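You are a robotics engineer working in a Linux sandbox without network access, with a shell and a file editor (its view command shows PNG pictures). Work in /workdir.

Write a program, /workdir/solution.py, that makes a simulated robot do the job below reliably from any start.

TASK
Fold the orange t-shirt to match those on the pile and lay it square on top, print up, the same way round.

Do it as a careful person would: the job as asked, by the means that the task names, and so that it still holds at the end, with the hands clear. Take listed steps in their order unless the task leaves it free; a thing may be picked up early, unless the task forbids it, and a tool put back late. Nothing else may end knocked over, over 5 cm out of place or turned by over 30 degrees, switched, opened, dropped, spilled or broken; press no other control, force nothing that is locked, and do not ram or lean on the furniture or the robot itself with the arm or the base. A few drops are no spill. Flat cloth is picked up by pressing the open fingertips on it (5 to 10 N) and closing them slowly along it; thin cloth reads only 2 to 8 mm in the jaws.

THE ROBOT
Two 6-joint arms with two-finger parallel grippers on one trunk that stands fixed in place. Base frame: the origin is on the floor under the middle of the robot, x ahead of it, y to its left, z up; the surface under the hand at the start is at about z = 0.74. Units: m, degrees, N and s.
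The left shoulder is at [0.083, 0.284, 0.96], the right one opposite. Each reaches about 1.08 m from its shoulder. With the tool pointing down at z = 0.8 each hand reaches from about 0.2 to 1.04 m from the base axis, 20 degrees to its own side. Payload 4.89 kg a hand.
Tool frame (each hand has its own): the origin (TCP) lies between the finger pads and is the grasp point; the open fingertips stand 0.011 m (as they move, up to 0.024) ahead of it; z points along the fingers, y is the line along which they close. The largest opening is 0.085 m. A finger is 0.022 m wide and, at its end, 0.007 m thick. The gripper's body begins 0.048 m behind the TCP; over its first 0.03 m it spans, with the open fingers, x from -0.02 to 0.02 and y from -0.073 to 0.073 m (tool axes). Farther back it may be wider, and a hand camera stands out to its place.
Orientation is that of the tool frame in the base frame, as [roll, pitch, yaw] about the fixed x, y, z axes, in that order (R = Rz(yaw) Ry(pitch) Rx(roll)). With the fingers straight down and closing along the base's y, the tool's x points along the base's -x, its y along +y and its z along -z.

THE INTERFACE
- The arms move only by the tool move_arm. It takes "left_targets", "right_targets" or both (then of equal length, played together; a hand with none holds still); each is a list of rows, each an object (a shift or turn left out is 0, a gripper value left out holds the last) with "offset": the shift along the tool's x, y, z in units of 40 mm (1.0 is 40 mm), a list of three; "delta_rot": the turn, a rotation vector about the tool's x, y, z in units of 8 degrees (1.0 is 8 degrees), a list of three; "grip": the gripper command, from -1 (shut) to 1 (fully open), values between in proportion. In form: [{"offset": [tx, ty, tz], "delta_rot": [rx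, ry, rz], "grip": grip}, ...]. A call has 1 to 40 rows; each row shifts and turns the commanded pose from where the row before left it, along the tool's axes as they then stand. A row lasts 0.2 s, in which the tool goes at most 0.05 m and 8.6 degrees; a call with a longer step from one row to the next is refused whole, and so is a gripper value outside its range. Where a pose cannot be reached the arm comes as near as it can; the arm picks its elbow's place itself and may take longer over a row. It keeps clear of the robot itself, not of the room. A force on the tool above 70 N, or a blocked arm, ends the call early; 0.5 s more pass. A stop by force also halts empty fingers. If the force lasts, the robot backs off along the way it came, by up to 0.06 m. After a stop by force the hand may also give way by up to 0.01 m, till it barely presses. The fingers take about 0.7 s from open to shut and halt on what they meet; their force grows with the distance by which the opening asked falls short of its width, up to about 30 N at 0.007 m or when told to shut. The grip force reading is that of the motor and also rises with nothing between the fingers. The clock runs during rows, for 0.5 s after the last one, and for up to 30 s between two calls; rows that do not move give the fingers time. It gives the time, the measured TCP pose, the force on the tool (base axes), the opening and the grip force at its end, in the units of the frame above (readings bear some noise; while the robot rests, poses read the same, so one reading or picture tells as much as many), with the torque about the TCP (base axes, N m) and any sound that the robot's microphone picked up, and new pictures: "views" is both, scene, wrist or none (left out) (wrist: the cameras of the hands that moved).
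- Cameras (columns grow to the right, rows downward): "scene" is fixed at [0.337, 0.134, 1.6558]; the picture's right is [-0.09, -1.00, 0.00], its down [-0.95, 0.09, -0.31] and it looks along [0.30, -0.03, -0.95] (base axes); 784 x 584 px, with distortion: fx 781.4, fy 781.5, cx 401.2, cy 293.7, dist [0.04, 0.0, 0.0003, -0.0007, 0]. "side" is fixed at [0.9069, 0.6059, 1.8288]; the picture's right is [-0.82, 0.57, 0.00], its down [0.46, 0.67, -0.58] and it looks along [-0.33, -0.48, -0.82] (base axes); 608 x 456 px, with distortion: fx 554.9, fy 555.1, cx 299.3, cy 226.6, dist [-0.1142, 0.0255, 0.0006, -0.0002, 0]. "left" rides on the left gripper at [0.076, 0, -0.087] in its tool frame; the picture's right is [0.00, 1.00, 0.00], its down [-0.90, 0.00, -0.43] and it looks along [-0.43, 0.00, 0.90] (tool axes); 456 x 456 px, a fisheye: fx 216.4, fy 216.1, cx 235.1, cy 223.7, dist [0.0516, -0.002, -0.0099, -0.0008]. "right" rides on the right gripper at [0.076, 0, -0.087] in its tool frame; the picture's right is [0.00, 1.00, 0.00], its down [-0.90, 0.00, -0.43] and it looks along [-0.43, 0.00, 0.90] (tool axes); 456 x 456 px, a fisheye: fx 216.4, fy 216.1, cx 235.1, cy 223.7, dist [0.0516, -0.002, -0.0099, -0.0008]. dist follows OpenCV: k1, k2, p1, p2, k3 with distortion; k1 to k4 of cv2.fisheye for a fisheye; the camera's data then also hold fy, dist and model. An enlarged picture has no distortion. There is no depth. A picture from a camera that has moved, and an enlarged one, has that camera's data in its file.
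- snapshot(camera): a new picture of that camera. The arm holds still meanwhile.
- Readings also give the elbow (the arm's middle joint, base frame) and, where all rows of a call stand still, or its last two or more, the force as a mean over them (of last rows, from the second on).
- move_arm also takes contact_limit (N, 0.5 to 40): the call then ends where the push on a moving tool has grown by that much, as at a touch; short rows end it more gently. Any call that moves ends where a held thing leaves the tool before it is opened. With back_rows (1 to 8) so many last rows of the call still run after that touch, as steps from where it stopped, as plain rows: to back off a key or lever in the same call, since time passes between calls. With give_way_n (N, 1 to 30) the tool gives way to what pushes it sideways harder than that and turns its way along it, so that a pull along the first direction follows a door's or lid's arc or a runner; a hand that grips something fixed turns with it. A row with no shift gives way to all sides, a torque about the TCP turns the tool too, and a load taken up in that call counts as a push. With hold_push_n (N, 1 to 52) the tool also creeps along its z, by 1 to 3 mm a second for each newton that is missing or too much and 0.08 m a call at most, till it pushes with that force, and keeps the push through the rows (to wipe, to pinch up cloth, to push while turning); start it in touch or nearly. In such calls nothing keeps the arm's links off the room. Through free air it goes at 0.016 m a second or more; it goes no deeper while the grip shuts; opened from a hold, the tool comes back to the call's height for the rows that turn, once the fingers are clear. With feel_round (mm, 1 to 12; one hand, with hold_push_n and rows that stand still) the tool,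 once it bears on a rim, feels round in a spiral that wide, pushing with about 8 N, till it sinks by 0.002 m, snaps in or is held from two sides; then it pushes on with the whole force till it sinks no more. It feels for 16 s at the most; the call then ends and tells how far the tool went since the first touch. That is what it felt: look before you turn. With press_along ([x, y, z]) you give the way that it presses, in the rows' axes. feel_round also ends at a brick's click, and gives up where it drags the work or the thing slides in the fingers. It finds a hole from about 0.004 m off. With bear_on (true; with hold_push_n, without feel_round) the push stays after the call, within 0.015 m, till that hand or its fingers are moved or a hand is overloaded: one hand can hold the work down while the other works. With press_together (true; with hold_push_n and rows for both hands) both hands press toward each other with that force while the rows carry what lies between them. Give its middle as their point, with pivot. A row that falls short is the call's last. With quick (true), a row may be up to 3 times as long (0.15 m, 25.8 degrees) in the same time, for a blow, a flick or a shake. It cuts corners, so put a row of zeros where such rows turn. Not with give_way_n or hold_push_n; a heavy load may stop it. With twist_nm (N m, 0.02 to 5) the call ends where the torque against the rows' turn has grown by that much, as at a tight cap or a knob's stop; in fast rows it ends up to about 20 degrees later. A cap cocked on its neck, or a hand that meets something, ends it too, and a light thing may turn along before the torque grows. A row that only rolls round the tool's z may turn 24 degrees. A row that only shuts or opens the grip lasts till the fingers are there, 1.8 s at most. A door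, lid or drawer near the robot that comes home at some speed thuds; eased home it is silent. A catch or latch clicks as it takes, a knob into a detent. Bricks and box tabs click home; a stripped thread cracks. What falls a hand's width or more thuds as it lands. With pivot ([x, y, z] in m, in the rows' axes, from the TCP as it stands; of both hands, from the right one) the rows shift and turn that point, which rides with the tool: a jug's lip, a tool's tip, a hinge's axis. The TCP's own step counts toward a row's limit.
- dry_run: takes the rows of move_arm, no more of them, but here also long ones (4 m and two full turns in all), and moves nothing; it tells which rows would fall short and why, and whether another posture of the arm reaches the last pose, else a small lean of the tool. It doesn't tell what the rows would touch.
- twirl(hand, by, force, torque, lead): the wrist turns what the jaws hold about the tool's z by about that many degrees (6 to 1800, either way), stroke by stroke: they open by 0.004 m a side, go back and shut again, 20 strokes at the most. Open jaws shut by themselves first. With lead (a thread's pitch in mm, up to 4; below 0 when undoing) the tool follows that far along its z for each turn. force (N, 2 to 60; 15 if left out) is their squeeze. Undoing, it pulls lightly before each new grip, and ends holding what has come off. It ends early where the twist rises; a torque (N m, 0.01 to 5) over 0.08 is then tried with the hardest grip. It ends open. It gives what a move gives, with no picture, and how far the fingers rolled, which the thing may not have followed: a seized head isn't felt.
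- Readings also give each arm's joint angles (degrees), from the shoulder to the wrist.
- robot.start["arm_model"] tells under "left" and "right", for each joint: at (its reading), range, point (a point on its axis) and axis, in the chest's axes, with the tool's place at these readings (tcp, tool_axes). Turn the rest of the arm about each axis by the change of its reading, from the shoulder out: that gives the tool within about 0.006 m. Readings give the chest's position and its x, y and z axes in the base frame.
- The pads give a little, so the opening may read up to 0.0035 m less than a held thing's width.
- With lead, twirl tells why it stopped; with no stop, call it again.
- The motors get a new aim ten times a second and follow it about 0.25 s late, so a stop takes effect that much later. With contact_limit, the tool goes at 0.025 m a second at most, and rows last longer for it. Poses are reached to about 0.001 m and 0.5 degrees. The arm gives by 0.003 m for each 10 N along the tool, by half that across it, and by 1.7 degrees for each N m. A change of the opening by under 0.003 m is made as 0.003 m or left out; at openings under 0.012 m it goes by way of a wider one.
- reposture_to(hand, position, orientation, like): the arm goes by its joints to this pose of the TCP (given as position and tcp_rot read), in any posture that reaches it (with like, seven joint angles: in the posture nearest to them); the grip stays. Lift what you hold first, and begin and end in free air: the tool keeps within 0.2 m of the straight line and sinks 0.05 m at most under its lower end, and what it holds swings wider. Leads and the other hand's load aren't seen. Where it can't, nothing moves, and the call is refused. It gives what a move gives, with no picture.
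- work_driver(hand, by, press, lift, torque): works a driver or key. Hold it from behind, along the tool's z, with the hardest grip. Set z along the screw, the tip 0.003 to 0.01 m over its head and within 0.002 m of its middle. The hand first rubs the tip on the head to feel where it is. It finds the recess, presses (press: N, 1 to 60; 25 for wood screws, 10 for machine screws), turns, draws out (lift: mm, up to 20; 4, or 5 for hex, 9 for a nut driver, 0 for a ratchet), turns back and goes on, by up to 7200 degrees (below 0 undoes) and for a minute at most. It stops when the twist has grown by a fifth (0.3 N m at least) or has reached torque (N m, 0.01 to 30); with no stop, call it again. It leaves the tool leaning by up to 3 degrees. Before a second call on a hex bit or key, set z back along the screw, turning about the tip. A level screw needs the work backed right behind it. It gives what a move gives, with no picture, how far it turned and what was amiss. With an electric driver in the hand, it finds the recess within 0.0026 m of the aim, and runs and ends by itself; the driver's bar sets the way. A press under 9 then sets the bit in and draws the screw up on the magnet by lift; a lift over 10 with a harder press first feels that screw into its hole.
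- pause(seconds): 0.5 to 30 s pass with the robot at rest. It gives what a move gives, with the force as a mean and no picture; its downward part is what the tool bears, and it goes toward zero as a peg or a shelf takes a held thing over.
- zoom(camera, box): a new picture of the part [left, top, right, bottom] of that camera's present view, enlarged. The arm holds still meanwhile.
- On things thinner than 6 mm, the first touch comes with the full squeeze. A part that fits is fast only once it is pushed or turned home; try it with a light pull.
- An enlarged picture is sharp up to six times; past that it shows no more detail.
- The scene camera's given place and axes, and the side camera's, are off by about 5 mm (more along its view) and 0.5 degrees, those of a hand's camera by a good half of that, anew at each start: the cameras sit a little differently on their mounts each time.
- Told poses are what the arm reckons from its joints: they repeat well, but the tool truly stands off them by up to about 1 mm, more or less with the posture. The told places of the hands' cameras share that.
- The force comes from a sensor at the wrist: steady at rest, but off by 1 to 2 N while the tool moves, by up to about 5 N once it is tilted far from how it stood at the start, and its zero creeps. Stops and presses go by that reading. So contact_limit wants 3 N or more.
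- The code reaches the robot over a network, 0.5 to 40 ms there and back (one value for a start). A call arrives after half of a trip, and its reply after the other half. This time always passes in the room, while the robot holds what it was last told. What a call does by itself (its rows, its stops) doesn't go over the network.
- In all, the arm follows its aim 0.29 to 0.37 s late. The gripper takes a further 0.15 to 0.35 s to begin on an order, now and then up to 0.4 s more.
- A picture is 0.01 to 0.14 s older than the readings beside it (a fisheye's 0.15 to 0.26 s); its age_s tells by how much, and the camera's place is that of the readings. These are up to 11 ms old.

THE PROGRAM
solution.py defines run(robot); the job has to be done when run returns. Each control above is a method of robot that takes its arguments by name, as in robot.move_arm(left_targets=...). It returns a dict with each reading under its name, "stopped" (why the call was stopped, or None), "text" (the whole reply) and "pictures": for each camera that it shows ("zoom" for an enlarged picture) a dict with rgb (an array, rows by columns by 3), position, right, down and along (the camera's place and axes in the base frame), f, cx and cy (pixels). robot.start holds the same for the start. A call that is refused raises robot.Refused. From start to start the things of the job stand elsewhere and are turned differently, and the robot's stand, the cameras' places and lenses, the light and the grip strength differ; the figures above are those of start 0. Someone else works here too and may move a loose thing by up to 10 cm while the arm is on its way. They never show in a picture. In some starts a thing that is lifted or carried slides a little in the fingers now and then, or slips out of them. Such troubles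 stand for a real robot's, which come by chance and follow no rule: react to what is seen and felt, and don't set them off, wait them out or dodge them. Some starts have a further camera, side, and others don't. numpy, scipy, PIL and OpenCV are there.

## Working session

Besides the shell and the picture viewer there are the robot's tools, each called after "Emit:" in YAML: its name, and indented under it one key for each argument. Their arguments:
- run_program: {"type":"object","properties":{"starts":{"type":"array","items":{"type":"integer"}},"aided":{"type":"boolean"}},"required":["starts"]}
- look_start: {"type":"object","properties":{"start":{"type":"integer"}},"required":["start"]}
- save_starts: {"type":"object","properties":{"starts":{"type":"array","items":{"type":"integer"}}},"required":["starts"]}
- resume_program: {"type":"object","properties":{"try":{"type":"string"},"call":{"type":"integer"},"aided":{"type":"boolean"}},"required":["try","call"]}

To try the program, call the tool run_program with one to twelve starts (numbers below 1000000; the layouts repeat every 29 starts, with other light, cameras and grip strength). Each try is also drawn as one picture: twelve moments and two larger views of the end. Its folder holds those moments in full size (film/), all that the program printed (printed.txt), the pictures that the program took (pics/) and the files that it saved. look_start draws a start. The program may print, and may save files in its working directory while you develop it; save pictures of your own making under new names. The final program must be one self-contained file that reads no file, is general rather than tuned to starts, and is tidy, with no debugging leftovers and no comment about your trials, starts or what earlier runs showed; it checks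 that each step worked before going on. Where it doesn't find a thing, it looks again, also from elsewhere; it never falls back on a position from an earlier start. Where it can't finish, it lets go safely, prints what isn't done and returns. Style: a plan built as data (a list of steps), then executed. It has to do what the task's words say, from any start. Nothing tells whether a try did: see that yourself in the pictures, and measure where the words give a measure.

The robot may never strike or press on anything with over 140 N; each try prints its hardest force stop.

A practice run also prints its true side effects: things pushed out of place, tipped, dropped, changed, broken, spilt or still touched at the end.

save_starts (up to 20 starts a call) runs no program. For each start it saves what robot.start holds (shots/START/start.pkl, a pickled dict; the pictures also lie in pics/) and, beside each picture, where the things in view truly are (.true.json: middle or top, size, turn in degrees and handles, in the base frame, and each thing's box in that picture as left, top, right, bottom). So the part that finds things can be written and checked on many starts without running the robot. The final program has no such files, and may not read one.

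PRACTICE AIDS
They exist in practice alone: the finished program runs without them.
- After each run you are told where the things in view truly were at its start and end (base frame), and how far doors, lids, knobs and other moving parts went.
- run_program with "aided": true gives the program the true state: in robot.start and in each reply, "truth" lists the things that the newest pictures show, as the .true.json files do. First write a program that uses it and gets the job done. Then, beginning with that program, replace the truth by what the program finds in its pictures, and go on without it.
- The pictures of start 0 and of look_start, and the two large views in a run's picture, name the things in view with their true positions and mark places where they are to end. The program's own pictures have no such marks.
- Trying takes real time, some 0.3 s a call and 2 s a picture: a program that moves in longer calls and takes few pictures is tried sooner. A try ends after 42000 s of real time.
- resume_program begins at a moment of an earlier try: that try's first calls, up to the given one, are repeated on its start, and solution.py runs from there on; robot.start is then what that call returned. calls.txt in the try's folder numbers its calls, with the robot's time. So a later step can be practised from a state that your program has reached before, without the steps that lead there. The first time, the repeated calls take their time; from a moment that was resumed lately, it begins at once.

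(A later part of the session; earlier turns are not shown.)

```bash
cd /workdir; sed -n 268,352p src/c_job.py; diff <(cat dev/src_019/c_job.py) src/c_job.py | head -120
```

```text
    hem = job.corners["left"][0] - job.corners["right"][0]
    yaws = closing_yaw(hem, heading(hem) - 90), closing_yaw(hem[::-1] * (1, -1))
    pinch(job.arms, {hand: Bite(corner + 0.018 * inward, yaws) for hand, (corner, inward) in job.corners.items()})
    return min(np.linalg.norm(hem), 2 * HEM[0]) - 0.03


def pull_straight(job):
    """Lift the shirt by the hem's corners, so that its creases fall out, and draw it down flat."""
    arms, span = job.arms, take_hem(job)
    job.pulls += 1
    grips = dict.fromkeys(HANDS, pointing_down(closing_yaw(job.folding.across)))
    legs = [held(job.folding, span, v, TABLE_Z + height, grips)
            for v, height in ((-0.056, 0.48), (0.034, 0.43), (0.424, 0.07), (0.454, 0.014))]
    arms.move(legs[0])
    arms.move(*legs[1:])
    arms.check_grip(HANDS)
    let_go(arms, HANDS)


def swap_corners(job):
    """Turn the hem a quarter round and lay it down there, so that each hand can take the other's corner."""
    arms, span, side = job.arms, take_hem(job), SIDE[job.free_hand]
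    middle = np.array([max(0.62, job.table[0, 0] + 0.2), 0])
    for turn, y, height in ((0, 0.15, 0.48), (90, 0.32, 0.48), (90, 0.19, 0.24), (90, 0.08, 0.07), (90, -0.01, 0.014)):
        frame = Frame(middle + (0, side * y), -side * turn * 0.999)
        arms.move(held(frame, span, 0, TABLE_Z + height, dict.fromkeys(HANDS, pointing_down(frame.angle))))
    arms.check_grip(HANDS)
    places = {OTHER[hand]: arms.tip(hand)[:2] for hand in HANDS}
    let_go(arms, HANDS)
    cloth = job.see(middle + (0, side * 0.15))
    outside = {hand: place + 0.1 * (unit(place - frame.origin) - (0, side)) for hand, place in places.items()}
    job.corners = {hand: cloth.tip(-np.linalg.norm(cloth.points - outside[hand], axis=1)) for hand in HANDS}


def check_flat(job):
    """See that the shirt lies flat with its print down, and find the line from its neck to its hem."""
    cloth = job.see(job.folding.at(0, 0.23))
    edges = [COLLAR_EDGE, one_side(SIDE_EDGE, 1), one_side(SIDE_EDGE, -1), HEM_EDGE]
    body = cloth.fit(job.folding, np.hstack(edges))
    neck = cloth.fit(body, COLLAR_EDGE, 0.02, 8).origin
    job.shirt = Frame(neck, heading(body.at(0, HEM[1]) - neck))
    job.corners = hem_corners(cloth) if job.pulls < MAX_PULLS else None
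    print_up = cloth.print_area > 0.002
    if not print_up and max(cloth.misfit(body, edge) for edge in edges) < 0.015:
        tucked_under = max(cloth.misfit(job.shirt, one_side(SHOULDER_EDGE, side)) for side in (1, -1)) > 0.0075
        return "pull it straight" if tucked_under and job.corners else None
    if not job.corners:
        raise Setback("the shirt doesn't lie flat with its print down", "take a tip")
    if print_up:
        swap_corners(job)
    return "pull it straight"


# ---- folding it

def edge_point(job, side, v, inset):
    """The point a little inside the shirt's edge, on the side of that hand."""
    edge = max(SIDE[side] * np.array(job.seen.sides(job.shirt, v)))
    return job.shirt.at(SIDE[side] * (edge - inset), v)


def cuff_bite(job, side):
    """A pinch just below the point of a sleeve that lies farthest out."""
    shirt, cloth = job.shirt, job.seen
    u, v = shirt.coords(cloth.points)
    point, _ = cloth.tip(np.where(np.abs(v - CUFF[1]) < 0.045, SIDE[side] * u, -1))
    yaw = closing_yaw(shirt.across)
    return Bite(edge_point(job, side, shirt.coords(point)[1] + 0.012, 0.013), (yaw, yaw + SIDE[side] * 30))


def take_side(job, side, hem):
    """Pinch one side by its cuff and by its hem's corner. Gives the grips.

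    The hand from the other side takes whichever is nearer. If that is the cuff, it goes first
    and then leans away, to let the other arm pass.
    """
    arms, shirt, other = job.arms, job.shirt, OTHER[side]
    corner = Bite(edge_point(job, side, hem - 0.025, 0.013), (closing_yaw(shirt.across),))
    if shirt.along[0] < 0:
        return pinch(arms, {side: cuff_bite(job, side), other: corner})
    waiting = holding(side, shirt.at(SIDE[side] * 0.2, 0.4), TABLE_Z + 0.42, pointing_down(corner.yaws[0]))
    arms.move({side: waiting, other: parked(other), "pace": 2})
    away = unit(SIDE[side] * shirt.across + 0.25 * shirt.along)
    grip = leaned(pinch(arms, {other: cuff_bite(job, side)})[other], 33, away)
    arms.move({other: holding(other, arms.tip(other)[:2], TABLE_Z + 0.012, grip)})
306a307,309
>     neck = cloth.fit(body, COLLAR_EDGE, 0.02, 8).origin
>     job.shirt = Frame(neck, heading(body.at(0, HEM[1]) - neck))
>     job.corners = hem_corners(cloth) if job.pulls < MAX_PULLS else None
309,313c312,314
<         neck = cloth.fit(body, COLLAR_EDGE, 0.02, 8).origin
<         job.shirt = Frame(neck, heading(body.at(0, HEM[1]) - neck))
<         return None
<     job.corners = hem_corners(cloth)
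<     if not job.corners or job.pulls >= MAX_PULLS:
---
>         tucked_under = max(cloth.misfit(job.shirt, one_side(SHOULDER_EDGE, side)) for side in (1, -1)) > 0.0075
>         return "pull it straight" if tucked_under and job.corners else None
>     if not job.corners:
366a368,397
> def leaning_in(hand, frame, xy, height, opening, lean):
>     """The goal that has both fingertips on a line along the shirt, with the wrist leaning to its own side."""
>     upright = pointing_down(closing_yaw(frame.along, -90 * SIDE[hand]))
>     goals = (touching(xy, TABLE_Z + height, leaned(upright, angle, -SIDE[hand] * frame.across), opening)
>              for angle in range(lean, 46, 4))
>     return next((goal for goal in goals if in_reach(hand, goal.position + [0, 0, 0.02], goal.rotation)), None)
> 
> 
> def smooth_sleeve(job, side, height):
>     """Hold the folded side down by its crease with one hand, and stroke its sleeve out flat with the other."""
>     cloth = job.see_folds()
>     arms, shirt, other = job.arms, job.shirt, OTHER[side]
>     crease = max(SIDE[side] * np.array(cloth.sides(shirt, 0.11)))
> 
>     def holder(inset, z):
>         return {side: leaning_in(side, shirt, shirt.at(SIDE[side] * (crease - inset), 0.11), z, FULL_OPENING, SW_HLEAN)}
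> 
>     def stroker(inset, z, v=0.11):
>         return {other: leaning_in(other, shirt, shirt.at(SIDE[side] * (crease - inset), v), z, SW_OPEN, SW_LEAN)}
> 
>     arms.move({**holder(-0.05, 0.12), **stroker(0.12, 0.12), "pace": 2})
>     arms.move({**holder(SW_HIN, 0.04), **stroker(0.06, 0.09)}, holder(SW_HIN, SW_HOLD),
>               stroker(SW_IN, 0.05), stroker(SW_IN, height), {other: Goal()})
>     arms.move({**stroker(0.21, height + SW_RISE, 0.125), "rows": 8}, {other: Goal()})
>     arms.move({**stroker(0.25, 0.1, 0.125), **holder(-0.03, 0.1)})
> 
> 
> SW_LEAN, SW_HLEAN, SW_OPEN, SW_IN, SW_HIN, SW_HOLD, SW_1, SW_2, SW_RISE = 10, 38, 0.02, 0.027, 0.022, 0.001, 0.018, 0.021, 0.002
> 
> 
370a402,405
> def smooth_first_sleeve(job):
>     smooth_sleeve(job, job.pile_hand, SW_1)
> 
> 
374a410,413
> def smooth_second_sleeve(job):
>     smooth_sleeve(job, job.free_hand, SW_2)
> 
> 
612a652
>     Step("smooth its sleeve out", smooth_first_sleeve, "fold the other side in"),
613a654
>     Step("smooth the other sleeve out", smooth_second_sleeve, "even the sides"),
```

```bash
cd /workdir; cat src/a_motion.py
```

```text
"""Fold the loose t-shirt like those on the pile and lay it square on top of them.

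The shirt is hung from a tip, spread, laid flat with its print down, folded at the
sides and at the hem, and turned over onto the pile. PLAN, at the end, lists the steps.
Units are metres and degrees, in the base frame.
"""
from collections import Counter
from contextlib import suppress
from dataclasses import dataclass, replace
from typing import Callable, NamedTuple, Optional

import cv2
import numpy as np
from scipy import ndimage
from scipy.spatial.transform import Rotation

HANDS = ("left", "right")
SIDE = {"left": 1, "right": -1}
OTHER = {"left": "right", "right": "left"}
TABLE_Z = 0.74


class Setback(Exception):
    """A step didn't work. `resume` names the step to go on from, if not the usual one."""

    def __init__(self, what, resume=None):
        super().__init__(what)
        self.resume = resume


class Miss(Setback):
    """A pinch caught nothing, so the cloth lies as it lay."""


def unit(vector):
    return np.asarray(vector, float) / np.linalg.norm(vector)


def heading(direction):
    return np.degrees(np.arctan2(direction[1], direction[0]))


def direction_of(angle):
    return np.array([np.cos(np.radians(angle)), np.sin(np.radians(angle))])


@dataclass(frozen=True)
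class Frame:
    """Level shirt coordinates: v runs from the collar down, u across to the robot's left."""

    origin: np.ndarray
    angle: float

    @property
    def along(self):
        return direction_of(self.angle)

    @property
    def across(self):
        return direction_of(self.angle + np.copysign(90, self.along[0]))

    def at(self, u, v):
        return self.origin + np.multiply.outer(u, self.across) + np.multiply.outer(v, self.along)

    def coords(self, xy):
        return (xy - self.origin) @ self.across, (xy - self.origin) @ self.along


# ---------------------------------------------------------------- the arms

FULL_OPENING = 0.085
CAMERA_IN_TOOL = np.array([0.076, 0, -0.087])
MAX_STRETCH = 0.806     # of upper arm and forearm together, with a little to spare
MAX_LEAN = 80
ROW_SHIFT, ROW_TURN = 0.048, 8.4
ROWS_PER_CALL = 16


class Goal(NamedTuple):
    """Where a hand is to be at the end of a leg; what is None stays as it is."""

    position: Optional[np.ndarray] = None
    rotation: Optional[Rotation] = None
    opening: Optional[float] = None


def arm_base(hand):
    return np.array([0.06, SIDE[hand] * 0.42, 0.96])


def in_reach(hand, position, rotation):
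    fingers = rotation.apply([0, 0, 1])
    wrist = position - 0.242 * fingers - arm_base(hand)
    offset = np.degrees(np.arcsin(min(1, 0.134 / np.hypot(*wrist[:2]))))
    out = np.append(direction_of(heading(wrist) + SIDE[hand] * offset), 0)
    forearm_end = wrist - 0.0997 * unit(np.cross(fingers, [-out[1], out[0], 0]))
    return np.hypot(forearm_end @ out, forearm_end[2]) <= MAX_STRETCH


def pointing_down(yaw):
    return Rotation.from_euler("xyz", [180, 0, 180 + yaw], degrees=True)


def leaned(rotation, angle, towards):
    """The rotation, turned so that the fingers point `angle` towards a level direction."""
    axis = np.array([towards[1], -towards[0], 0])
    return Rotation.from_rotvec(np.radians(angle) * axis) * rotation


def lean_and_yaw(rotation):
    """A rotation as its lean (x and y of a level rotation vector) and its yaw. `posed` undoes this."""
    x, y, z = rotation.apply([0, 0, 1])
    lean = np.degrees(np.arctan2(np.hypot(x, y), -z)) * np.array([y, -x]) / (np.hypot(x, y) + 1e-12)
    upright = Rotation.from_rotvec([*lean, 0], degrees=True).inv() * rotation
    return np.append(lean, heading(upright.apply([-1, 0, 0])))


def posed(angles):
    return Rotation.from_rotvec([*angles[:2], 0], degrees=True) * pointing_down(angles[2])


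def closing_yaw(direction, near=0.0):
    """The yaw that shuts the jaws along a level line: of the two, the one nearer to `near`."""
    return (heading(direction) - near) % 180 - 90 + near


def fingertip(opening):
    """How far the fingertips stand ahead of the TCP."""
    return np.interp(opening, [0, 0.02, 0.04, 0.06, 0.085], [0.0242, 0.0243, 0.0228, 0.019, 0.011])


def lowest_part(rotation, opening):
    """How far the hand reaches down below its TCP."""
    corners = np.array([[0.011, opening / 2 + 0.007, fingertip(opening)], [0.02, 0.073, -0.048]])
    up = rotation.inv().apply([0, 0, 1])
    return max(*(corners[:, :2] @ np.abs(up[:2]) - corners[:, 2] * up[2]), 0.025 - CAMERA_IN_TOOL @ up)


def holding(hand, xy, z, rotation, floor=TABLE_Z):
    """The goal that has the fingertips at a place, leaning out as far as the reach asks."""
    outward = unit(xy - arm_base(hand)[:2])
    for lean in range(0, MAX_LEAN + 1, 2):
        turned = leaned(rotation, lean, outward)
        position = np.append(xy, z) - turned.apply([0, 0, fingertip(0)])
        position[2] = max(position[2], floor + 0.003 + lowest_part(turned, 0.03))
        if in_reach(hand, position, turned):
            return Goal(position, turned)
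    return None


def touching(xy, z, rotation, opening):
    """The goal that has the fingertips over a place and the hand's lowest part at height z."""
    position = np.append(xy, 0) - rotation.apply([0, 0, fingertip(opening)])
    position[2] = z + lowest_part(rotation, opening)
    return Goal(position, rotation, opening)


def parked(hand):
    return Goal(np.array([0.45, SIDE[hand] * 0.52, 1.15]), pointing_down(0), FULL_OPENING)


def viewing(hand, xy, height):
    """The goal that has the hand's camera over a place, leaning out as far as the reach asks."""
    outward = unit(xy - arm_base(hand)[:2])
    for lean in range(0, MAX_LEAN + 1, 3):
        tilt = leaned(Rotation.identity(), lean, outward)
        rotation = tilt * pointing_down(0)
        position = np.append(xy, TABLE_Z) + tilt.apply([0, 0, height]) - rotation.apply(CAMERA_IN_TOOL)
        if in_reach(hand, position, rotation):
            return Goal(position, rotation, FULL_OPENING)
    return None


class Arms:
    """Moves the hands through goals in the base frame."""

    def __init__(self, robot):
        self.robot = robot
        self.reading = robot.start
        self.aim = {hand: self.measured(hand) for hand in HANDS}

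    def measured(self, hand):
        rotation = Rotation.from_euler("xyz", self.reading[hand + "_tcp_rot"], degrees=True)
        return Goal(np.array(self.reading[hand + "_position"], float), rotation)

    def tip(self, hand):
        return self.aim[hand].position + self.aim[hand].rotation.apply([0, 0, fingertip(0)])

    def span(self):
        return np.linalg.norm(self.tip("left") - self.tip("right"))

    def opening(self, hand):
        return self.reading[hand + "_gripper_width"]

    def shifted(self, hand, shift):
        """A goal shifted by that much, or by as much of it as the reach allows."""
        position, rotation, _ = self.aim[hand]
        parts = (part for part in np.linspace(1, 0, 11) if in_reach(hand, position + part * shift, rotation))
        return Goal(position + next(parts, 0) * shift)

    def slid(self, hand, shift):
        """A goal with the fingertips shifted on the level, leaning out further if the reach asks."""
        position, rotation, _ = self.aim[hand]
        tip, floor = self.tip(hand), position[2] - lowest_part(rotation, 0.03) - 0.003
        return holding(hand, tip[:2] + shift, tip[2] + 0.002, rotation, floor) or Goal()

    def raised(self, hand, height):
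        """A goal that much higher, drawn back along the fingers where the reach asks."""
        position, rotation, _ = self.aim[hand]
        position = position + [0, 0, height]
        inward = unit(arm_base(hand) - position) * [1, 1, 0]
        for _ in range(30):
            if in_reach(hand, position, rotation):
                break
            position = position + 0.005 * inward
        return Goal(position)

    def rows(self, legs):
        """Each hand's rows for the legs, and the goals at which they end. No wrist turns through its back."""
        hands = [hand for hand in HANDS if any(hand in leg for leg in legs)]
        rows = {hand: [] for hand in hands}
        now = {hand: self.aim[hand] for hand in hands}
        for leg in legs:
            moves, count = {}, leg.get("rows", 1)
            for hand in hands:
                goal = leg.get(hand, Goal())
                if goal is None:
                    raise Setback(f"the {hand} hand can't reach where it has to go")
                start, turned, _ = now[hand]
                shift = np.zeros(3) if goal.position is None else goal.position - start
                turn = np.zeros(3) if goal.rotation is None else lean_and_yaw(goal.rotation) - lean_and_yaw(turned)
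                moves[hand] = shift, turn, goal.opening
                size = max(np.linalg.norm(shift) / ROW_SHIFT, (np.hypot(*turn[:2]) + abs(turn[2])) / ROW_TURN)
                count = max(count, int(np.ceil(size / leg.get("pace", 1) - 1e-6)))
            for hand, (shift, turn, opening) in moves.items():
                start, turned, _ = now[hand]
                angles = lean_and_yaw(turned)
                for done in range(1, count + 1):
                    following = posed(angles + turn * done / count)
                    row = {"offset": (turned.inv().apply(shift) / count / 0.04).round(9).tolist(),
                           "delta_rot": ((turned.inv() * following).as_rotvec(degrees=True) / 8).round(9).tolist()}
                    if opening is not None:
                        row["grip"] = 2 * opening / FULL_OPENING - 1
                    rows[hand].append(row)
                    turned = following
                now[hand] = Goal(start + shift, turned)
        return rows, now

    def move(self, *legs, **options):
        """Play legs, each {hand: Goal}, with "rows" (at least so many) and "pace" (up to 3).

        Tells whether a contact_limit ended the move; any other stop is a setback.
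        """
        rows, ends = self.rows(legs)
        if any(leg.get("pace", 1) > 1 for leg in legs):
            options["quick"] = True
        count = len(next(iter(rows.values())))
        size = int(np.ceil(count / np.ceil(count / ROWS_PER_CALL)))
        for first in range(0, count, size):
            targets = {hand + "_targets": rows[hand][first:first + size] for hand in rows}
            try:
                self.reading = self.robot.move_arm(**targets, **options)
                stop = self.reading["stopped"]
            except self.robot.Refused as refusal:
                self.reading = self.robot.pause(seconds=0.5)
                stop = f"a move was refused: {refusal}"
            if stop:
                self.aim.update({hand: self.measured(hand) for hand in rows})
                if "contact_limit" in options and "force" in stop:
                    return True
                raise Setback(stop)
        self.check_arrival(ends)
        return False

    def check_arrival(self, ends):
        """Take the goals as the new aims, as far as the hands have got to them."""
        short = []
        for hand, end in ends.items():
            there = self.measured(hand)
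            shift = np.linalg.norm(there.position - end.position)
            turn = np.degrees((there.rotation.inv() * end.rotation).magnitude())
            if shift > 0.015 or turn > 3:
                self.aim[hand] = there
            else:
                in_the_air = end.position[2] > TABLE_Z + 0.1
                self.aim[hand] = end._replace(position=there.position) if in_the_air else end
            if shift > 0.04 or turn > 12:
                short.append(hand)
        if short:
            raise Setback(f"the {' and the '.join(short)} hand fell short")

    def check_grip(self, hands, trouble=Setback):
        empty = [hand for hand in hands if self.opening(hand) < 0.0004]
        if empty:
            raise trouble(f"no cloth in the {' and the '.join(empty)} hand")

    def park(self, hands=HANDS):
        """Take the hands up and out to their sides, open."""
        self.move({hand: self.raised(hand, max(0, 0.92 - self.tip(hand)[2])) for hand in hands},
                  {**{hand: parked(hand) for hand in hands}, "pace": 2})


@dataclass
class Bite:
    """A pinch: where the jaws meet, the yaws that will do, how much cloth lies there, and the most lean."""

    point: np.ndarray
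    yaws: tuple
    opening: float = 0.035
    thickness: float = 0.0
    floor: float = TABLE_Z
    max_lean: int = 45


def bite_goal(hand, bite):
    """The goal with both open fingertips on the cloth, leaning about their line if need be; None if out of reach."""
    for yaw, lean in sorted(((yaw, lean) for yaw in bite.yaws for lean in range(0, bite.max_lean + 1, 3)),
                            key=lambda pair: pair[1] + 0.25 * abs(pair[0] - bite.yaws[0])):
        towards = direction_of(yaw)
        towards *= np.sign(towards @ (bite.point - arm_base(hand)[:2]))
        rotation = leaned(pointing_down(yaw), lean, towards)
        goal = touching(bite.point, bite.floor + bite.thickness, rotation, bite.opening)
        if in_reach(hand, goal.position + [0, 0, 0.01], rotation):
            return goal
    return None


def pinch(arms, bites, aside=None):
    """Press the open fingertips on the cloth and shut them along it. Gives the upright rotations to carry it with.

    `aside` has a goal for the other hand, if that has to go out of the way.
    """
    goals = {hand: bite_goal(hand, bite) for hand, bite in bites.items()}
    if not all(goals.values()):
        raise Setback("the cloth lies out of reach")

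    def above(height):
        return {hand: goal._replace(position=goal.position - goal.rotation.apply([0, 0, height]))
                for hand, goal in goals.items()}

    arms.move({**above(0.11), **(aside or {}), "pace": 2})
    arms.move(above(0.015), goals, {hand: Goal() for hand in goals},
              {hand: Goal(opening=0.013 + 2 * bites[hand].thickness) for hand in goals})
    grown = {hand: fingertip(0) - fingertip(bite.opening) for hand, bite in bites.items()}
    arms.move({hand: Goal(goals[hand].position + [0, 0, grown[hand] + 0.0005], opening=0) for hand in goals},
              {hand: Goal(opening=0) for hand in goals})
    arms.check_grip(goals, Miss)
    return {hand: pointing_down(lean_and_yaw(goal.rotation)[2]) for hand, goal in goals.items()}


def pinch_alone(arms, hand, bite):
    return pinch(arms, {hand: bite}, {OTHER[hand]: parked(OTHER[hand])})


def let_go(arms, hands, onward=None):
    """Open the jaws and draw them up.

    `onward` gives each hand a level direction: jaws that shut along it first stroke the pinched edge down that way.
    """
    jaws = {hand: arms.aim[hand].rotation.apply([0, 1, 0])[:2] for hand in hands}
    strokers = [hand for hand in onward or () if abs(jaws[hand] @ onward[hand]) > 0.6]
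    legs = [{hand: Goal(opening=0.022 if hand in strokers else 0.04) for hand in hands}]
    if strokers:
        legs += [{}, {hand: arms.slid(hand, 0.04 * onward[hand]) for hand in strokers}]
    arms.move(*legs)
    arms.move({hand: arms.raised(hand, 0.09)._replace(opening=0.04) for hand in hands})
```

```bash
cd /workdir; cat src/b_sight.py; cat src/z_dev.py
```

```text
# ---------------------------------------------------------------- the pictures

# Half the outline of the flat shirt, as (u, v) from the middle between the neck's ends.
NECK, CUFF, HEM = (0.053, 0.0), (0.267, 0.122), (0.173, 0.476)
GEAR_V = 0.115          # of the gear in its print
DIAGONAL = np.hypot(CUFF[0] + HEM[0], HEM[1] - CUFF[1])


def outline(*corners, spacing=0.01):
    """Points along a run of the shirt's edge and along its mirror image, as arrays u and v."""
    runs = [np.linspace(a, b, max(2, int(np.hypot(*np.subtract(a, b)) / spacing)), endpoint=False)
            for a, b in zip(corners, corners[1:])]
    u, v = np.vstack(runs).T
    return np.array([np.r_[u, -u], np.r_[v, v]])


COLLAR_EDGE = outline((0, 0.01), (0.02, 0.01), NECK, (0.11, 0.027))
SHOULDER_EDGE = outline((0.14, 0.041), (0.18, 0.06))
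SIDE_EDGE = outline((HEM[0], 0.25), (HEM[0], 0.44))
HEM_EDGE = outline((0.09, HEM[1]), (0, HEM[1]))


def one_side(edge, side):
    return edge[:, side * edge[0] > 0]


def project(picture, points):
    """Column and row of points in a hand camera's fisheye picture, and their angle off its axis."""
    rays = points - np.asarray(picture["position"])
    x, y, z = (rays @ np.asarray(picture[axis]) for axis in ("right", "down", "along"))
    radius = np.hypot(x, y) + 1e-9
    angle = np.arctan2(radius, z)
    scale = angle * np.polyval([*picture["dist"][::-1], 1], angle ** 2) / radius
    return picture["f"] * x * scale + picture["cx"], picture["fy"] * y * scale + picture["cy"], angle


class Map:
    """A hand camera's picture redrawn as a square map of the level plane at height z."""

    def __init__(self, picture, middle, half, z, cell=0.002):
        self.picture, self.z, self.cell = picture, z, cell
        self.corner = np.asarray(middle, float) - half
        count = int(2 * half / cell)
        self.xy = self.corner + cell * np.indices((count, count)).transpose(1, 2, 0)
        column, row, angle = project(picture, np.dstack([self.xy, np.full((count, count), z)]))
        right, down = (column - picture["cx"]) / picture["f"], (row - picture["cy"]) / picture["f"]
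        clear_of_fingers = (down < 0.11) | (down < 0.45) & (np.abs(right) < 0.27)
        self.seen = (angle < 1.02) & (row > 1) & clear_of_fingers
        image = cv2.GaussianBlur(np.asarray(picture["rgb"], np.float32), (0, 0), 0.6)
        self.rgb = cv2.remap(image, column.astype(np.float32), row.astype(np.float32), cv2.INTER_LINEAR)
        red, green, blue = self.rgb.transpose(2, 0, 1)
        self.redness = (red - blue) / (red + green + blue + 20)
        self.orange = self.seen & (self.redness > 0.17) & (green > blue)

    def sample(self, layer, xy):
        cells = np.moveaxis((xy - self.corner) / self.cell, -1, 0)
        values = ndimage.map_coordinates(layer, cells.reshape(2, -1), output=float, order=1, mode="nearest")
        return values.reshape(cells.shape[1:])

    def inside(self, points):
        """The cells within the convex hull of some points."""
        hull = cv2.convexHull(np.round((points - self.corner) / self.cell)[:, ::-1].astype(np.int32))
        return cv2.fillConvexPoly(np.zeros(self.seen.shape, np.uint8), hull, 1) > 0

    def cover(self, xy, z):
        """The cells that a convex thing hides, from the map's plane up to height z."""
        camera = np.asarray(self.picture["position"])
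        top = camera[:2] + (xy - camera[:2]) * (camera[2] - self.z) / (camera[2] - z)
        return self.inside(np.vstack([xy, top]))


class Patch:
    """The biggest patch of cloth in a map, among the allowed cells."""

    def __init__(self, plane, allowed=True):
        self.plane = plane
        orange = ndimage.binary_opening(plane.orange & allowed)
        labels, count = ndimage.label(ndimage.binary_fill_holes(ndimage.binary_closing(orange, iterations=2)))
        sizes = np.bincount(labels.ravel())[1:] * plane.cell ** 2
        if count == 0 or sizes.max() < 0.008:
            raise Setback("the shirt isn't to be seen")
        self.mask = labels == sizes.argmax() + 1
        self.area = sizes.max()
        self.print_area = np.sum(ndimage.binary_erosion(self.mask, iterations=3) & ~orange) * plane.cell ** 2
        self.points = plane.xy[self.mask]
        self.middle = self.points.mean(axis=0)
        depth = ndimage.distance_transform_edt(self.mask) - ndimage.distance_transform_edt(~self.mask)
        self.depth_map = (depth - 0.5 * np.sign(depth)) * plane.cell

    def depth(self, xy):
        """How far points lie inside the cloth's edge; below zero outside it."""
        return self.plane.sample(self.depth_map, xy)

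    def tip(self, distances):
        """The tip where a measure of the cloth's points is greatest, and the way in from it."""
        nearby = np.linalg.norm(self.points - self.points[distances.argmax()], axis=1) < 0.05
        point = self.points[nearby & (distances > distances.max() - 0.003)].mean(axis=0)
        return point, unit(self.points[nearby].mean(axis=0) - point)

    def fit(self, guess, edge, shift=0.06, turn=20):
        """The frame near a guess that lays the shirt's edge on the cloth's."""
        u, v = edge
        for _ in range(4):
            steps = np.linspace(-1, 1, 9)
            pivot = guess.at(0, v.mean())
            shifts = shift * np.dstack(np.meshgrid(steps, steps)).reshape(-1, 2)
            frames = [Frame(pivot - v.mean() * direction_of(angle), angle) for angle in guess.angle + turn * steps]
            points = np.array([frame.at(u, v) for frame in frames])[:, None] + shifts[None, :, None]
            misfit = np.mean(np.minimum(np.abs(self.depth(points)), max(0.015, shift / 2)) ** 2, axis=2)
            i, j = np.unravel_index(misfit.argmin(), misfit.shape)
            guess, shift, turn = Frame(frames[i].origin + shifts[j], frames[i].angle), shift / 3, turn / 3
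        return guess

    def misfit(self, frame, edge):
        """How far the cloth's edge lies from a piece of the shirt's, on average."""
        return np.sqrt(np.mean(self.depth(frame.at(*edge)) ** 2))

    def sides(self, frame, v):
        """The least and the greatest u of the cloth at about v."""
        us, vs = frame.coords(self.points)
        us = us[np.abs(vs - v) < 0.006]
        if not len(us):
            raise Setback("the shirt is shorter than it should be")
        return us.min(), us.max()

    def ends(self, frame, u):
        """The least and the greatest v of the cloth at about u."""
        us, vs = frame.coords(self.points)
        vs = vs[np.abs(us - u) < 0.006]
        if not len(vs):
            raise Setback("the shirt is narrower than it should be")
        return vs.min(), vs.max()


def hem_corners(cloth):
    """The hem's corners, each with the way in from it, for the hand on its side; None unless the hem lies open."""
    edge = outline((HEM[0], HEM[1] - 0.17), HEM, (0, HEM[1]))
    fits = []
    for angle in range(0, 360, 20):
        frame = Frame(cloth.middle, angle)
        u, v = frame.coords(cloth.points)
        hem = np.percentile(v, 96)
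        frame = cloth.fit(Frame(frame.at(u[v > hem - 0.15].mean(), hem - HEM[1]), angle), edge)
        if cloth.misfit(frame, edge) < 0.008 and frame.coords(cloth.points)[1].max() < HEM[1] + 0.03:
            fits.append(frame)
    if not fits:
        return None
    body = min(fits, key=lambda frame: cloth.misfit(frame, edge))
    u, v = body.coords(cloth.points)
    return {hand: cloth.tip((v + SIDE[hand] * u) * (v > HEM[1] - 0.06)) for hand in HANDS}


def print_pattern(angle, cell):
    """How pale the chest is round the print's gear, with the text towards `angle`."""
    count = int(0.1 / cell)
    xy = cell * (np.indices((2 * count + 1,) * 2).transpose(1, 2, 0) - count)
    u, v = Frame(np.zeros(2), angle).coords(xy)
    text = (np.abs(v - 0.052) < 0.008) & (np.abs(u) < 0.042) | (np.abs(v - 0.074) < 0.008) & (np.abs(u) < 0.061)
    pale = ndimage.gaussian_filter((np.hypot(u, v) < 0.034) + 0.6 * text, 0.003 / cell)
    chest = (np.abs(u) < 0.08) & (np.hypot(u, v) < 0.095)
    pale = (pale - pale[chest].mean()) * chest
    return (pale / np.sum(pale ** 2)).astype(np.float32)


def find_print(plane, angles):
    """The frame at the gear of the print that matches best, and how well it does (about 1)."""
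    pale = np.where(plane.seen, np.clip(1 - plane.redness / 0.4, 0, 1), 1).astype(np.float32)
    ringed = ndimage.uniform_filter(plane.orange.astype(np.float32), int(0.15 / plane.cell)) > 0.5
    border = int(0.1 / plane.cell)
    ringed &= np.pad(np.ones(np.subtract(pale.shape, 2 * border), bool), border)
    best = Frame(plane.corner, 0.0), 0.0
    for angle in angles:
        match = cv2.filter2D(pale, -1, print_pattern(angle, plane.cell)) * ringed
        if match.max() > best[1]:
            best = Frame(plane.xy[np.unravel_index(match.argmax(), match.shape)], angle), match.max()
    return best


def rise_of(spots, pictures, z):
    """How far above height z a thing lies that two pictures show at these spots of that plane, and where."""
    cameras = [np.asarray(picture["position"]) for picture in pictures]
    slopes = [(spot - camera[:2]) / (camera[2] - z) for spot, camera in zip(spots, cameras)]
    apart = slopes[0] - slopes[1]
    rise = (spots[0] - spots[1]) @ apart / (apart @ apart)
    return rise, spots[0] - rise * slopes[0]


@dataclass(frozen=True)
class Pile:
    """The pile: the frame at its middle, its size and the height of its top."""

    frame: Frame
    width: float
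    length: float
    top: float

    def corners(self, margin=0.0):
        return self.frame.at(np.array([1, 1, -1, -1]) * (self.width / 2 + margin),
                             np.array([1, -1, -1, 1]) * (self.length / 2 + margin))

    def distance(self, xy):
        u, v = self.frame.coords(xy)
        return np.hypot(np.maximum(np.abs(u) - self.width / 2, 0), np.maximum(np.abs(v) - self.length / 2, 0))

    def moved(self, shift):
        return replace(self, frame=Frame(self.frame.origin + shift, self.frame.angle))


def spot_print(pictures, z):
    """The frame at the gear of the clearest print, anywhere in the pictures."""
    found = [find_print(Map(picture, (0.65, 0), 0.75, z, 0.005), range(0, 360, 10)) for picture in pictures]
    gear, match = max(found, key=lambda pair: pair[1])
    if match < 0.5:
        raise Setback("the pile isn't to be seen")
    return gear


def place_print(pictures, near, z):
    """The frame at the gear and its height, from two pictures of one camera. `near` and z are guesses."""
    found = [find_print(Map(picture, near.origin, 0.27, z), near.angle + np.arange(-30, 31, 3))
             for picture in pictures]
    if min(match for _, match in found) < 0.5:
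        raise Setback("the pile's print isn't to be seen")
    gears = [find_print(Map(picture, gear.origin, 0.115, z, 0.001), gear.angle + np.arange(-3, 3.1))[0]
             for picture, (gear, _) in zip(pictures, found)]
    rise, spot = rise_of([gear.origin for gear in gears], pictures, z)
    if not TABLE_Z < z + rise < TABLE_Z + 0.2:
        raise Setback("the two pictures of the pile don't agree")
    return Frame(spot, np.mean([gear.angle for gear in gears])), z + rise


def measure_pile(picture, gear, top):
    """The pile as a picture from above shows it. Its middle line is taken between the print's and the outline's."""
    plane = Map(picture, gear.origin, 0.2, top - 0.015)
    u, v = gear.coords(plane.xy)
    cloth = Patch(plane, (np.abs(u) < 0.14) & (np.abs(v) < 0.16))
    right, left = np.median([cloth.sides(gear, v) for v in np.linspace(-0.08, 0.04, 7)], axis=0)
    collars, folds = np.transpose([cloth.ends(gear, u) for u in np.linspace(-0.06, 0.06, 7)])
    collar, fold = collars.min(), np.median(folds)
    middle = gear.at((left + right) / 4, (collar + fold) / 2)
    return Pile(Frame(middle, gear.angle), left - right, fold - collar, top)


def bulge(edge):
    """How far an edge, given as evenly spaced distances, stands out beyond its own straight course."""
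    places = np.arange(len(edge))
    first, second = np.triu_indices(len(edge), 1)
    level = edge - places * np.median((edge[second] - edge[first]) / (second - first))
    return level.max() - np.median(level)


def measure_stack(picture, pile):
    """How far the shirt on the pile reaches over its edges, and how far anything sticks out of it."""
    cloth = Patch(Map(picture, pile.frame.origin, 0.3, pile.top + 0.017))
    right, left = np.transpose([cloth.sides(pile.frame, v) for v in np.linspace(-0.11, 0.11, 23)])
    fold = np.array([cloth.ends(pile.frame, u)[1] for u in np.linspace(-0.08, 0.08, 17)])
    farthest = np.abs(pile.frame.coords(cloth.points)).max(axis=1)
    return max(farthest - (pile.width / 2, pile.length / 2)), max(bulge(left), bulge(-right), bulge(fold))


def find_table(pictures, on_it):
    """The table's least and greatest (x, y): the first long straight edges round a point on it."""
    cell = 0.004
    planes = [Map(picture, on_it, 1.2, TABLE_Z, cell) for picture in pictures]
    middle = len(planes[0].seen) // 2
    bounds = np.array([on_it - 1.2, on_it + 1.2])
    for axis, width in ((0, 0.45), (1, 0.15)):
        band = slice(middle - int(width / cell), middle + int(width / cell))
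        contrast = 0
        for plane in planes:
            bare = plane.seen & ~ndimage.binary_dilation(plane.orange, iterations=12)
            image = np.moveaxis(np.where(bare[..., None], np.log(plane.rgb + 10), np.nan), axis, 0)[:, band]
            step = np.ma.masked_invalid(np.roll(image, 1, axis=0) - np.roll(image, -1, axis=0))
            typical = np.abs(np.ma.median(step, axis=1).filled(0)) * (step.count(axis=1) > 30)
            contrast = np.maximum(contrast, typical.max(axis=1))
        for end, way in enumerate((-1, 1)):
            edges = np.flatnonzero(contrast[middle::way] > 0.1)
            if len(edges):
                bounds[end, axis] = on_it[axis] + way * (edges[0] + 1) * cell
    return bounds


# ---- development only
import time as _t, pickle as _pk
_LOG=open('log.txt','w'); _T0=_t.time(); _N=[0,0]
def log(*a): print(*a,file=_LOG,flush=True)
def _r(x,n=3): return np.round(np.asarray(x,float),n).tolist()
class _Rob:
    def __init__(s,r): s.r=r; s.start=r.start; s.Refused=r.Refused; s.t=0; s.near=False
    def __getattr__(s,k):
        f=getattr(s.r,k)
        def g(**kw):
            if k=='move_arm' and V.get('views') and _STEP[0] not in ('survey','check_stack') and s.near: kw['views']='both' if _STEP[0] in V['views'] else 'scene'
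            d=f(**kw); _N[0]+=1
            if k=='move_arm':
                s.near=any(d[h+'_gripper_width']<.07 for h in HANDS)
                if kw.get('views') and _STEP[0] in V.get('side',()) :
                    with suppress(s.Refused): s.r.snapshot(camera='side'); _N[0]+=1
            if k=='move_arm':
                s.t=d['time']; hs=[h for h in HANDS if h+'_targets' in kw]
                log(f"#{_N[0]} [{_t.time()-_T0:.0f}] t={d['time']:.1f} n={len(kw[hs[0]+'_targets'])}",*[f"{h[0].upper()} {_r(d[h+'_position'])} F{_r(d[h+'_wrist_force'],0)} w{d[h+'_gripper_width']*1e3:.1f}/{d[h+'_grasp_force']:.0f}" for h in hs],(d['stopped'] or '')[:70])
                for x in d['text'].split('\n'):
                    if x and not x.startswith(('left','right','chest','time','stopped','done','truth')): log('     >',x[:200])
            else: log(f'#{_N[0]} {k} {kw}')
            for t in d.get('truth') or []:
                if t['name']=='orange t-shirt' and k=='snapshot': log('     rect',t.get('corners')); log('     tee',t['own_corners'],t['neck'],t['top_z'])
                if t['name'].startswith('folded') and k=='snapshot' and 'pile' in _STEP[0]+'pile'*(_STEP[0] in ('survey','check_stack')): log('     truepile',t.get('middle') or t.get('centre'),t['yaw'])
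            return d
        return g
_MAPS=[]
def _save(plane,name,pts=(),mask=None):
    im=(plane.rgb*(0.45+0.55*plane.seen[...,None])).astype('u1').copy()
    if mask is not None: cv2.drawContours(im,cv2.findContours(mask.astype('u1'),cv2.RETR_LIST,cv2.CHAIN_APPROX_NONE)[0],-1,(255,255,0),1)
    for P,c in pts:
        for p in np.reshape(P,(-1,2)): cv2.circle(im,tuple(int(round(x)) for x in ((p-plane.corner)/plane.cell)[::-1]),1 if len(np.reshape(P,(-1,2)))>4 else 3,c,-1)
    im=np.ascontiguousarray(im[::-1,::-1]); cv2.imwrite(name,im[...,::-1])
_cloth=Job.cloth
def _c(self,*a,**k):
    p=_cloth(self,*a,**k); p.name=f'm{_N[0]:03d}_{_STEP[0]}.png'; p.pts=[]; _MAPS[:]=[p]; _save(p.plane,p.name); log('     area %.4f print %.4f'%(p.area,p.print_area),_r(p.middle)); return p
Job.cloth=_c
_fit=Patch.fit
def _f(self,guess,edge,*a,**k):
    if _Q: return _fit(self,guess,edge,*a,**k)
    fr=_fit(self,guess,edge,*a,**k); m=_mis(self,fr,edge); log('     fit',_r(guess.origin),round(guess.angle),'->',_r(fr.origin),round(fr.angle,1),'misfit %.4f'%m)
    if hasattr(self,'pts'): self.pts+=[(fr.at(*edge),(0,255,0) if not self.pts else (255,255,255))]; _save(self.plane,self.name,self.pts)
    return fr
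Patch.fit=_f
_mis=Patch.misfit
def _m(self,fr,edge):
    m=_mis(self,fr,edge); _Q or log('     misfit %.4f n=%d'%(m,edge.shape[1])); return m
Patch.misfit=_m
_Q=[]; _hc=hem_corners
def hem_corners(c):
    _Q.append(1); r=_hc(c); _Q.clear(); log('     hem',r and [_r(x[0]) for x in r.values()]); return r
_pinch=pinch
def pinch(arms,bites,*a,**k):
    log('     bites',{h:(_r(b.point),round(b.yaws[0])) for h,b in bites.items()})
    if _MAPS: p=_MAPS[0]; p.pts+=[(b.point,(0,255,255)) for b in bites.values()]; _save(p.plane,p.name,p.pts)
    return _pinch(arms,bites,*a,**k)
_ms=measure_stack
def measure_stack(picture,pile):
    r=_ms(picture,pile); u,v=pile.frame.coords(Patch(Map(picture,pile.frame.origin,.3,pile.top+.017)).points)
    log('     stack',_r(r),'out',_r([u.max()-pile.width/2,-u.min()-pile.width/2,-v.min()-pile.length/2,v.max()-pile.length/2]))
    _save(Map(picture,pile.frame.origin,.225,pile.top+.017,.001),f'm{_N[0]:03d}_stack.png',[(pile.corners(),(0,255,0))])
    if V.get('reject'): V['reject']-=1; return 1,1
    return r
_pp=push_pile
def push_pile(job,way,d):
    p=job.pile; _pp(job,way,d); log('     pushed',_r(d*way),_r(job.pile.frame.origin-p.frame.origin),job.pile.frame.angle-p.frame.angle)
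_tb=take_bundle
def take_bundle(job):
    sh=job.shirt
    try: return _tb(job)
    finally: c=job.seen; log('     bundle',_r([*np.median([c.sides(sh,v) for v in np.linspace(.06,.19,5)],axis=0)[::-1],*np.median([c.ends(sh,u) for u in np.linspace(-.06,.06,7)],axis=0)]))
_STEP=['']; V={}
def _wrap(f):
    def g(job):
        _STEP[0]=f.__name__; log('==',f.__name__); _N[1]+=1
        if job.robot.t>V.get('tmax',400) or f.__name__==V.get('stop'): raise SystemExit
        try: r=f(job)
        except Setback as e:
            log('SETBACK',f.__name__,e,e.resume)
            if not any(x in str(e) for x in V.get('lenient',())): raise
            r=None
        if f.__name__=='draw_pile_near': log('     now',_r(job.pile.frame.origin),round(job.pile.frame.angle,1),_r([job.pile.width,job.pile.length,job.pile.top]))
        if f.__name__=='check_flat' and job.shirt: log('     shirt',_r(job.shirt.origin,4),round(job.shirt.angle,2))
        if f.__name__=='survey': log('     work',_r(job.work.origin),job.work.angle,'fold',_r(job.folding.origin),job.folding.angle,'table',_r(job.table),'pile',_r(job.pile.frame.origin),round(job.pile.frame.angle),_r([job.pile.width,job.pile.length,job.pile.top]))
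        return r
    return g
_run=run
def run(robot):
    V.update(KEYS.get(str(round(float(robot.start['pictures'].get('scene',{'position':[9]})['position'][0]),4)),KEYS.get('*',{}))); log('variant',V)
    globals().update({k:v for k,v in V.items() if k.isupper()})
    PLAN[:]=[s._replace(tries=min(s.tries,V.get('setbacks',9)+1),act=_wrap(globals()[V.get(s.act.__name__,s.act.__name__)])) for s in PLAN]
    try: _run(_Rob(robot))
    except SystemExit: log('cut')
    except Exception:
        import traceback; log(traceback.format_exc()); print('CRASH')
```

```bash
cd /workdir; sed -n 352,368p src/c_job.py; for s in 0 1 4 5 6 7 10 25; do echo $s $(grep -E "^     tee" runs/029_start$s/log.txt | tail -1 | awk '{print $NF}') $(grep -E "^     stack" runs/029_start$s/log.txt | tail -1); done; cat dev/fin.py; python3 dev/fin.py 029 4 400 0 1 4 5 6 7 10 25
```

```text
    arms.move({other: holding(other, arms.tip(other)[:2], TABLE_Z + 0.012, grip)})
    return {other: grip, **pinch(arms, {side: corner})}


def fold_side(job, side, land):
    """Lay one side over towards the middle, along the line where the pile's shirts have their side."""
    cloth = job.see_folds()
    shirt, out, half = job.shirt, SIDE[side], job.pile.width / 2
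    grips = take_side(job, side, cloth.ends(shirt, out * 0.14)[1])
    top, bottom = shirt.at(out * (half + 0.01), 0.14), shirt.at(out * half, 0.45)
    normal = direction_of(heading(bottom - top) + 90)
    starts = {hand: job.arms.tip(hand)[:2] for hand in HANDS}
    ends = {hand: start + 2 * ((top - start) @ normal) * normal for hand, start in starts.items()}
    fold_over(job.arms, grips, ends, land)


def leaning_in(hand, frame, xy, height, opening, lean):
0 0.842 stack [0.015, 0.004] out [0.015, 0.015, 0.004, 0.002]
1 0.841 stack [0.008, 0.003] out [0.007, 0.008, 0.004, 0.001]
4 0.844 stack [0.011, 0.011] out [0.011, 0.005, 0.002, 0.011]
5 0.843 stack [0.022, 0.006] out [0.022, 0.013, 0.008, -0.0]
6 0.841 stack [0.012, 0.008] out [0.007, 0.012, 0.008, -0.004]
7 0.841 stack [0.017, 0.004] out [0.013, 0.017, 0.006, 0.0]
10 0.842 stack [0.013, 0.007] out [-0.001, 0.013, -0.0, 0.008]
25 0.838 stack [0.011, 0.004] out [0.011, 0.009, -0.004, 0.006]
"""fin.py ROUND cols size starts..: last wrist picture in the true pile frame (collar up), 1 cm ticks"""
import sys,glob,json,re,cv2,numpy as np,pickle
sys.path.insert(0,'/workdir/dev'); from h1 import *
def truepile(n):
    T=json.load(open(glob.glob(f'/workdir/shots/{int(n)%29}/pics/*scene.true.json')[0]))
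    T=[t for f in glob.glob(f'/workdir/shots/{int(n)%29}/pics/*.true.json') for t in (lambda x:x if isinstance(x,list) else x['things'])(json.load(open(f))) if t['name'].startswith('folded')]
    return max(T,key=lambda t:(t.get('middle') or t.get('centre'))[2])
if __name__=='__main__':
  R,cols,S=sys.argv[1],int(sys.argv[2]),int(sys.argv[3]); ims=[]
  for n in sys.argv[4:] or sorted([d.split('start')[1] for d in glob.glob(f'/workdir/runs/{R}_start*')],key=int):
    d=f'/workdir/runs/{R}_start{n}'; t=truepile(n); c=np.array((t.get('middle') or t.get('centre'))[:2]); fr=Frame(c,t['yaw']-90)
    p=load(sorted(glob.glob(d+'/pics/*_left.png')+glob.glob(d+'/pics/*_right.png'))[-1]); H=.17
    g=(np.arange(S)+.5)/S*2*H-H; V,U=np.meshgrid(g,g,indexing='ij'); right=direction_of(fr.angle+90)
    xy=c+U[...,None]*right+V[...,None]*fr.along; col,row,_=project(p,np.dstack([xy,np.full((S,S),.812)]))
    im=cv2.remap(np.ascontiguousarray(p['rgb'][...,::-1]),col.astype('f4'),row.astype('f4'),cv2.INTER_CUBIC); px=lambda u,v:(int((u+H)/2/H*S),int((v+H)/2/H*S))
    cv2.rectangle(im,px(-.1075,-.122),px(.1075,.122),(0,255,0),1); cv2.rectangle(im,px(-.1325,-.147),px(.1325,.147),(255,255,0),1)
    m=re.findall(r'tee (\[\[.*\]\]) (\[.*?\]) (\S+)',open(d+'/log.txt').read() if glob.glob(d+'/log.txt') else '')
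    if m:
        for k,q in enumerate(eval(m[-1][0])+[eval(m[-1][1])]): w=np.array(q[:2])-c; cv2.circle(im,px(w@right,w@fr.along),3,[(255,0,0),(255,0,0),(0,0,0),(0,0,0),(255,0,255)][k],-1)
    cv2.putText(im,f'{n} '+(m[-1][2] if m else ''),(2,14),0,.5,(0,255,255),1); ims.append(im)
  ims+=[ims[0]*0]*(-len(ims)%cols); cv2.imwrite('/workdir/view/a.jpg',np.vstack([np.hstack(ims[i:i+cols]) for i in range(0,len(ims),cols)]),[1,88])
```

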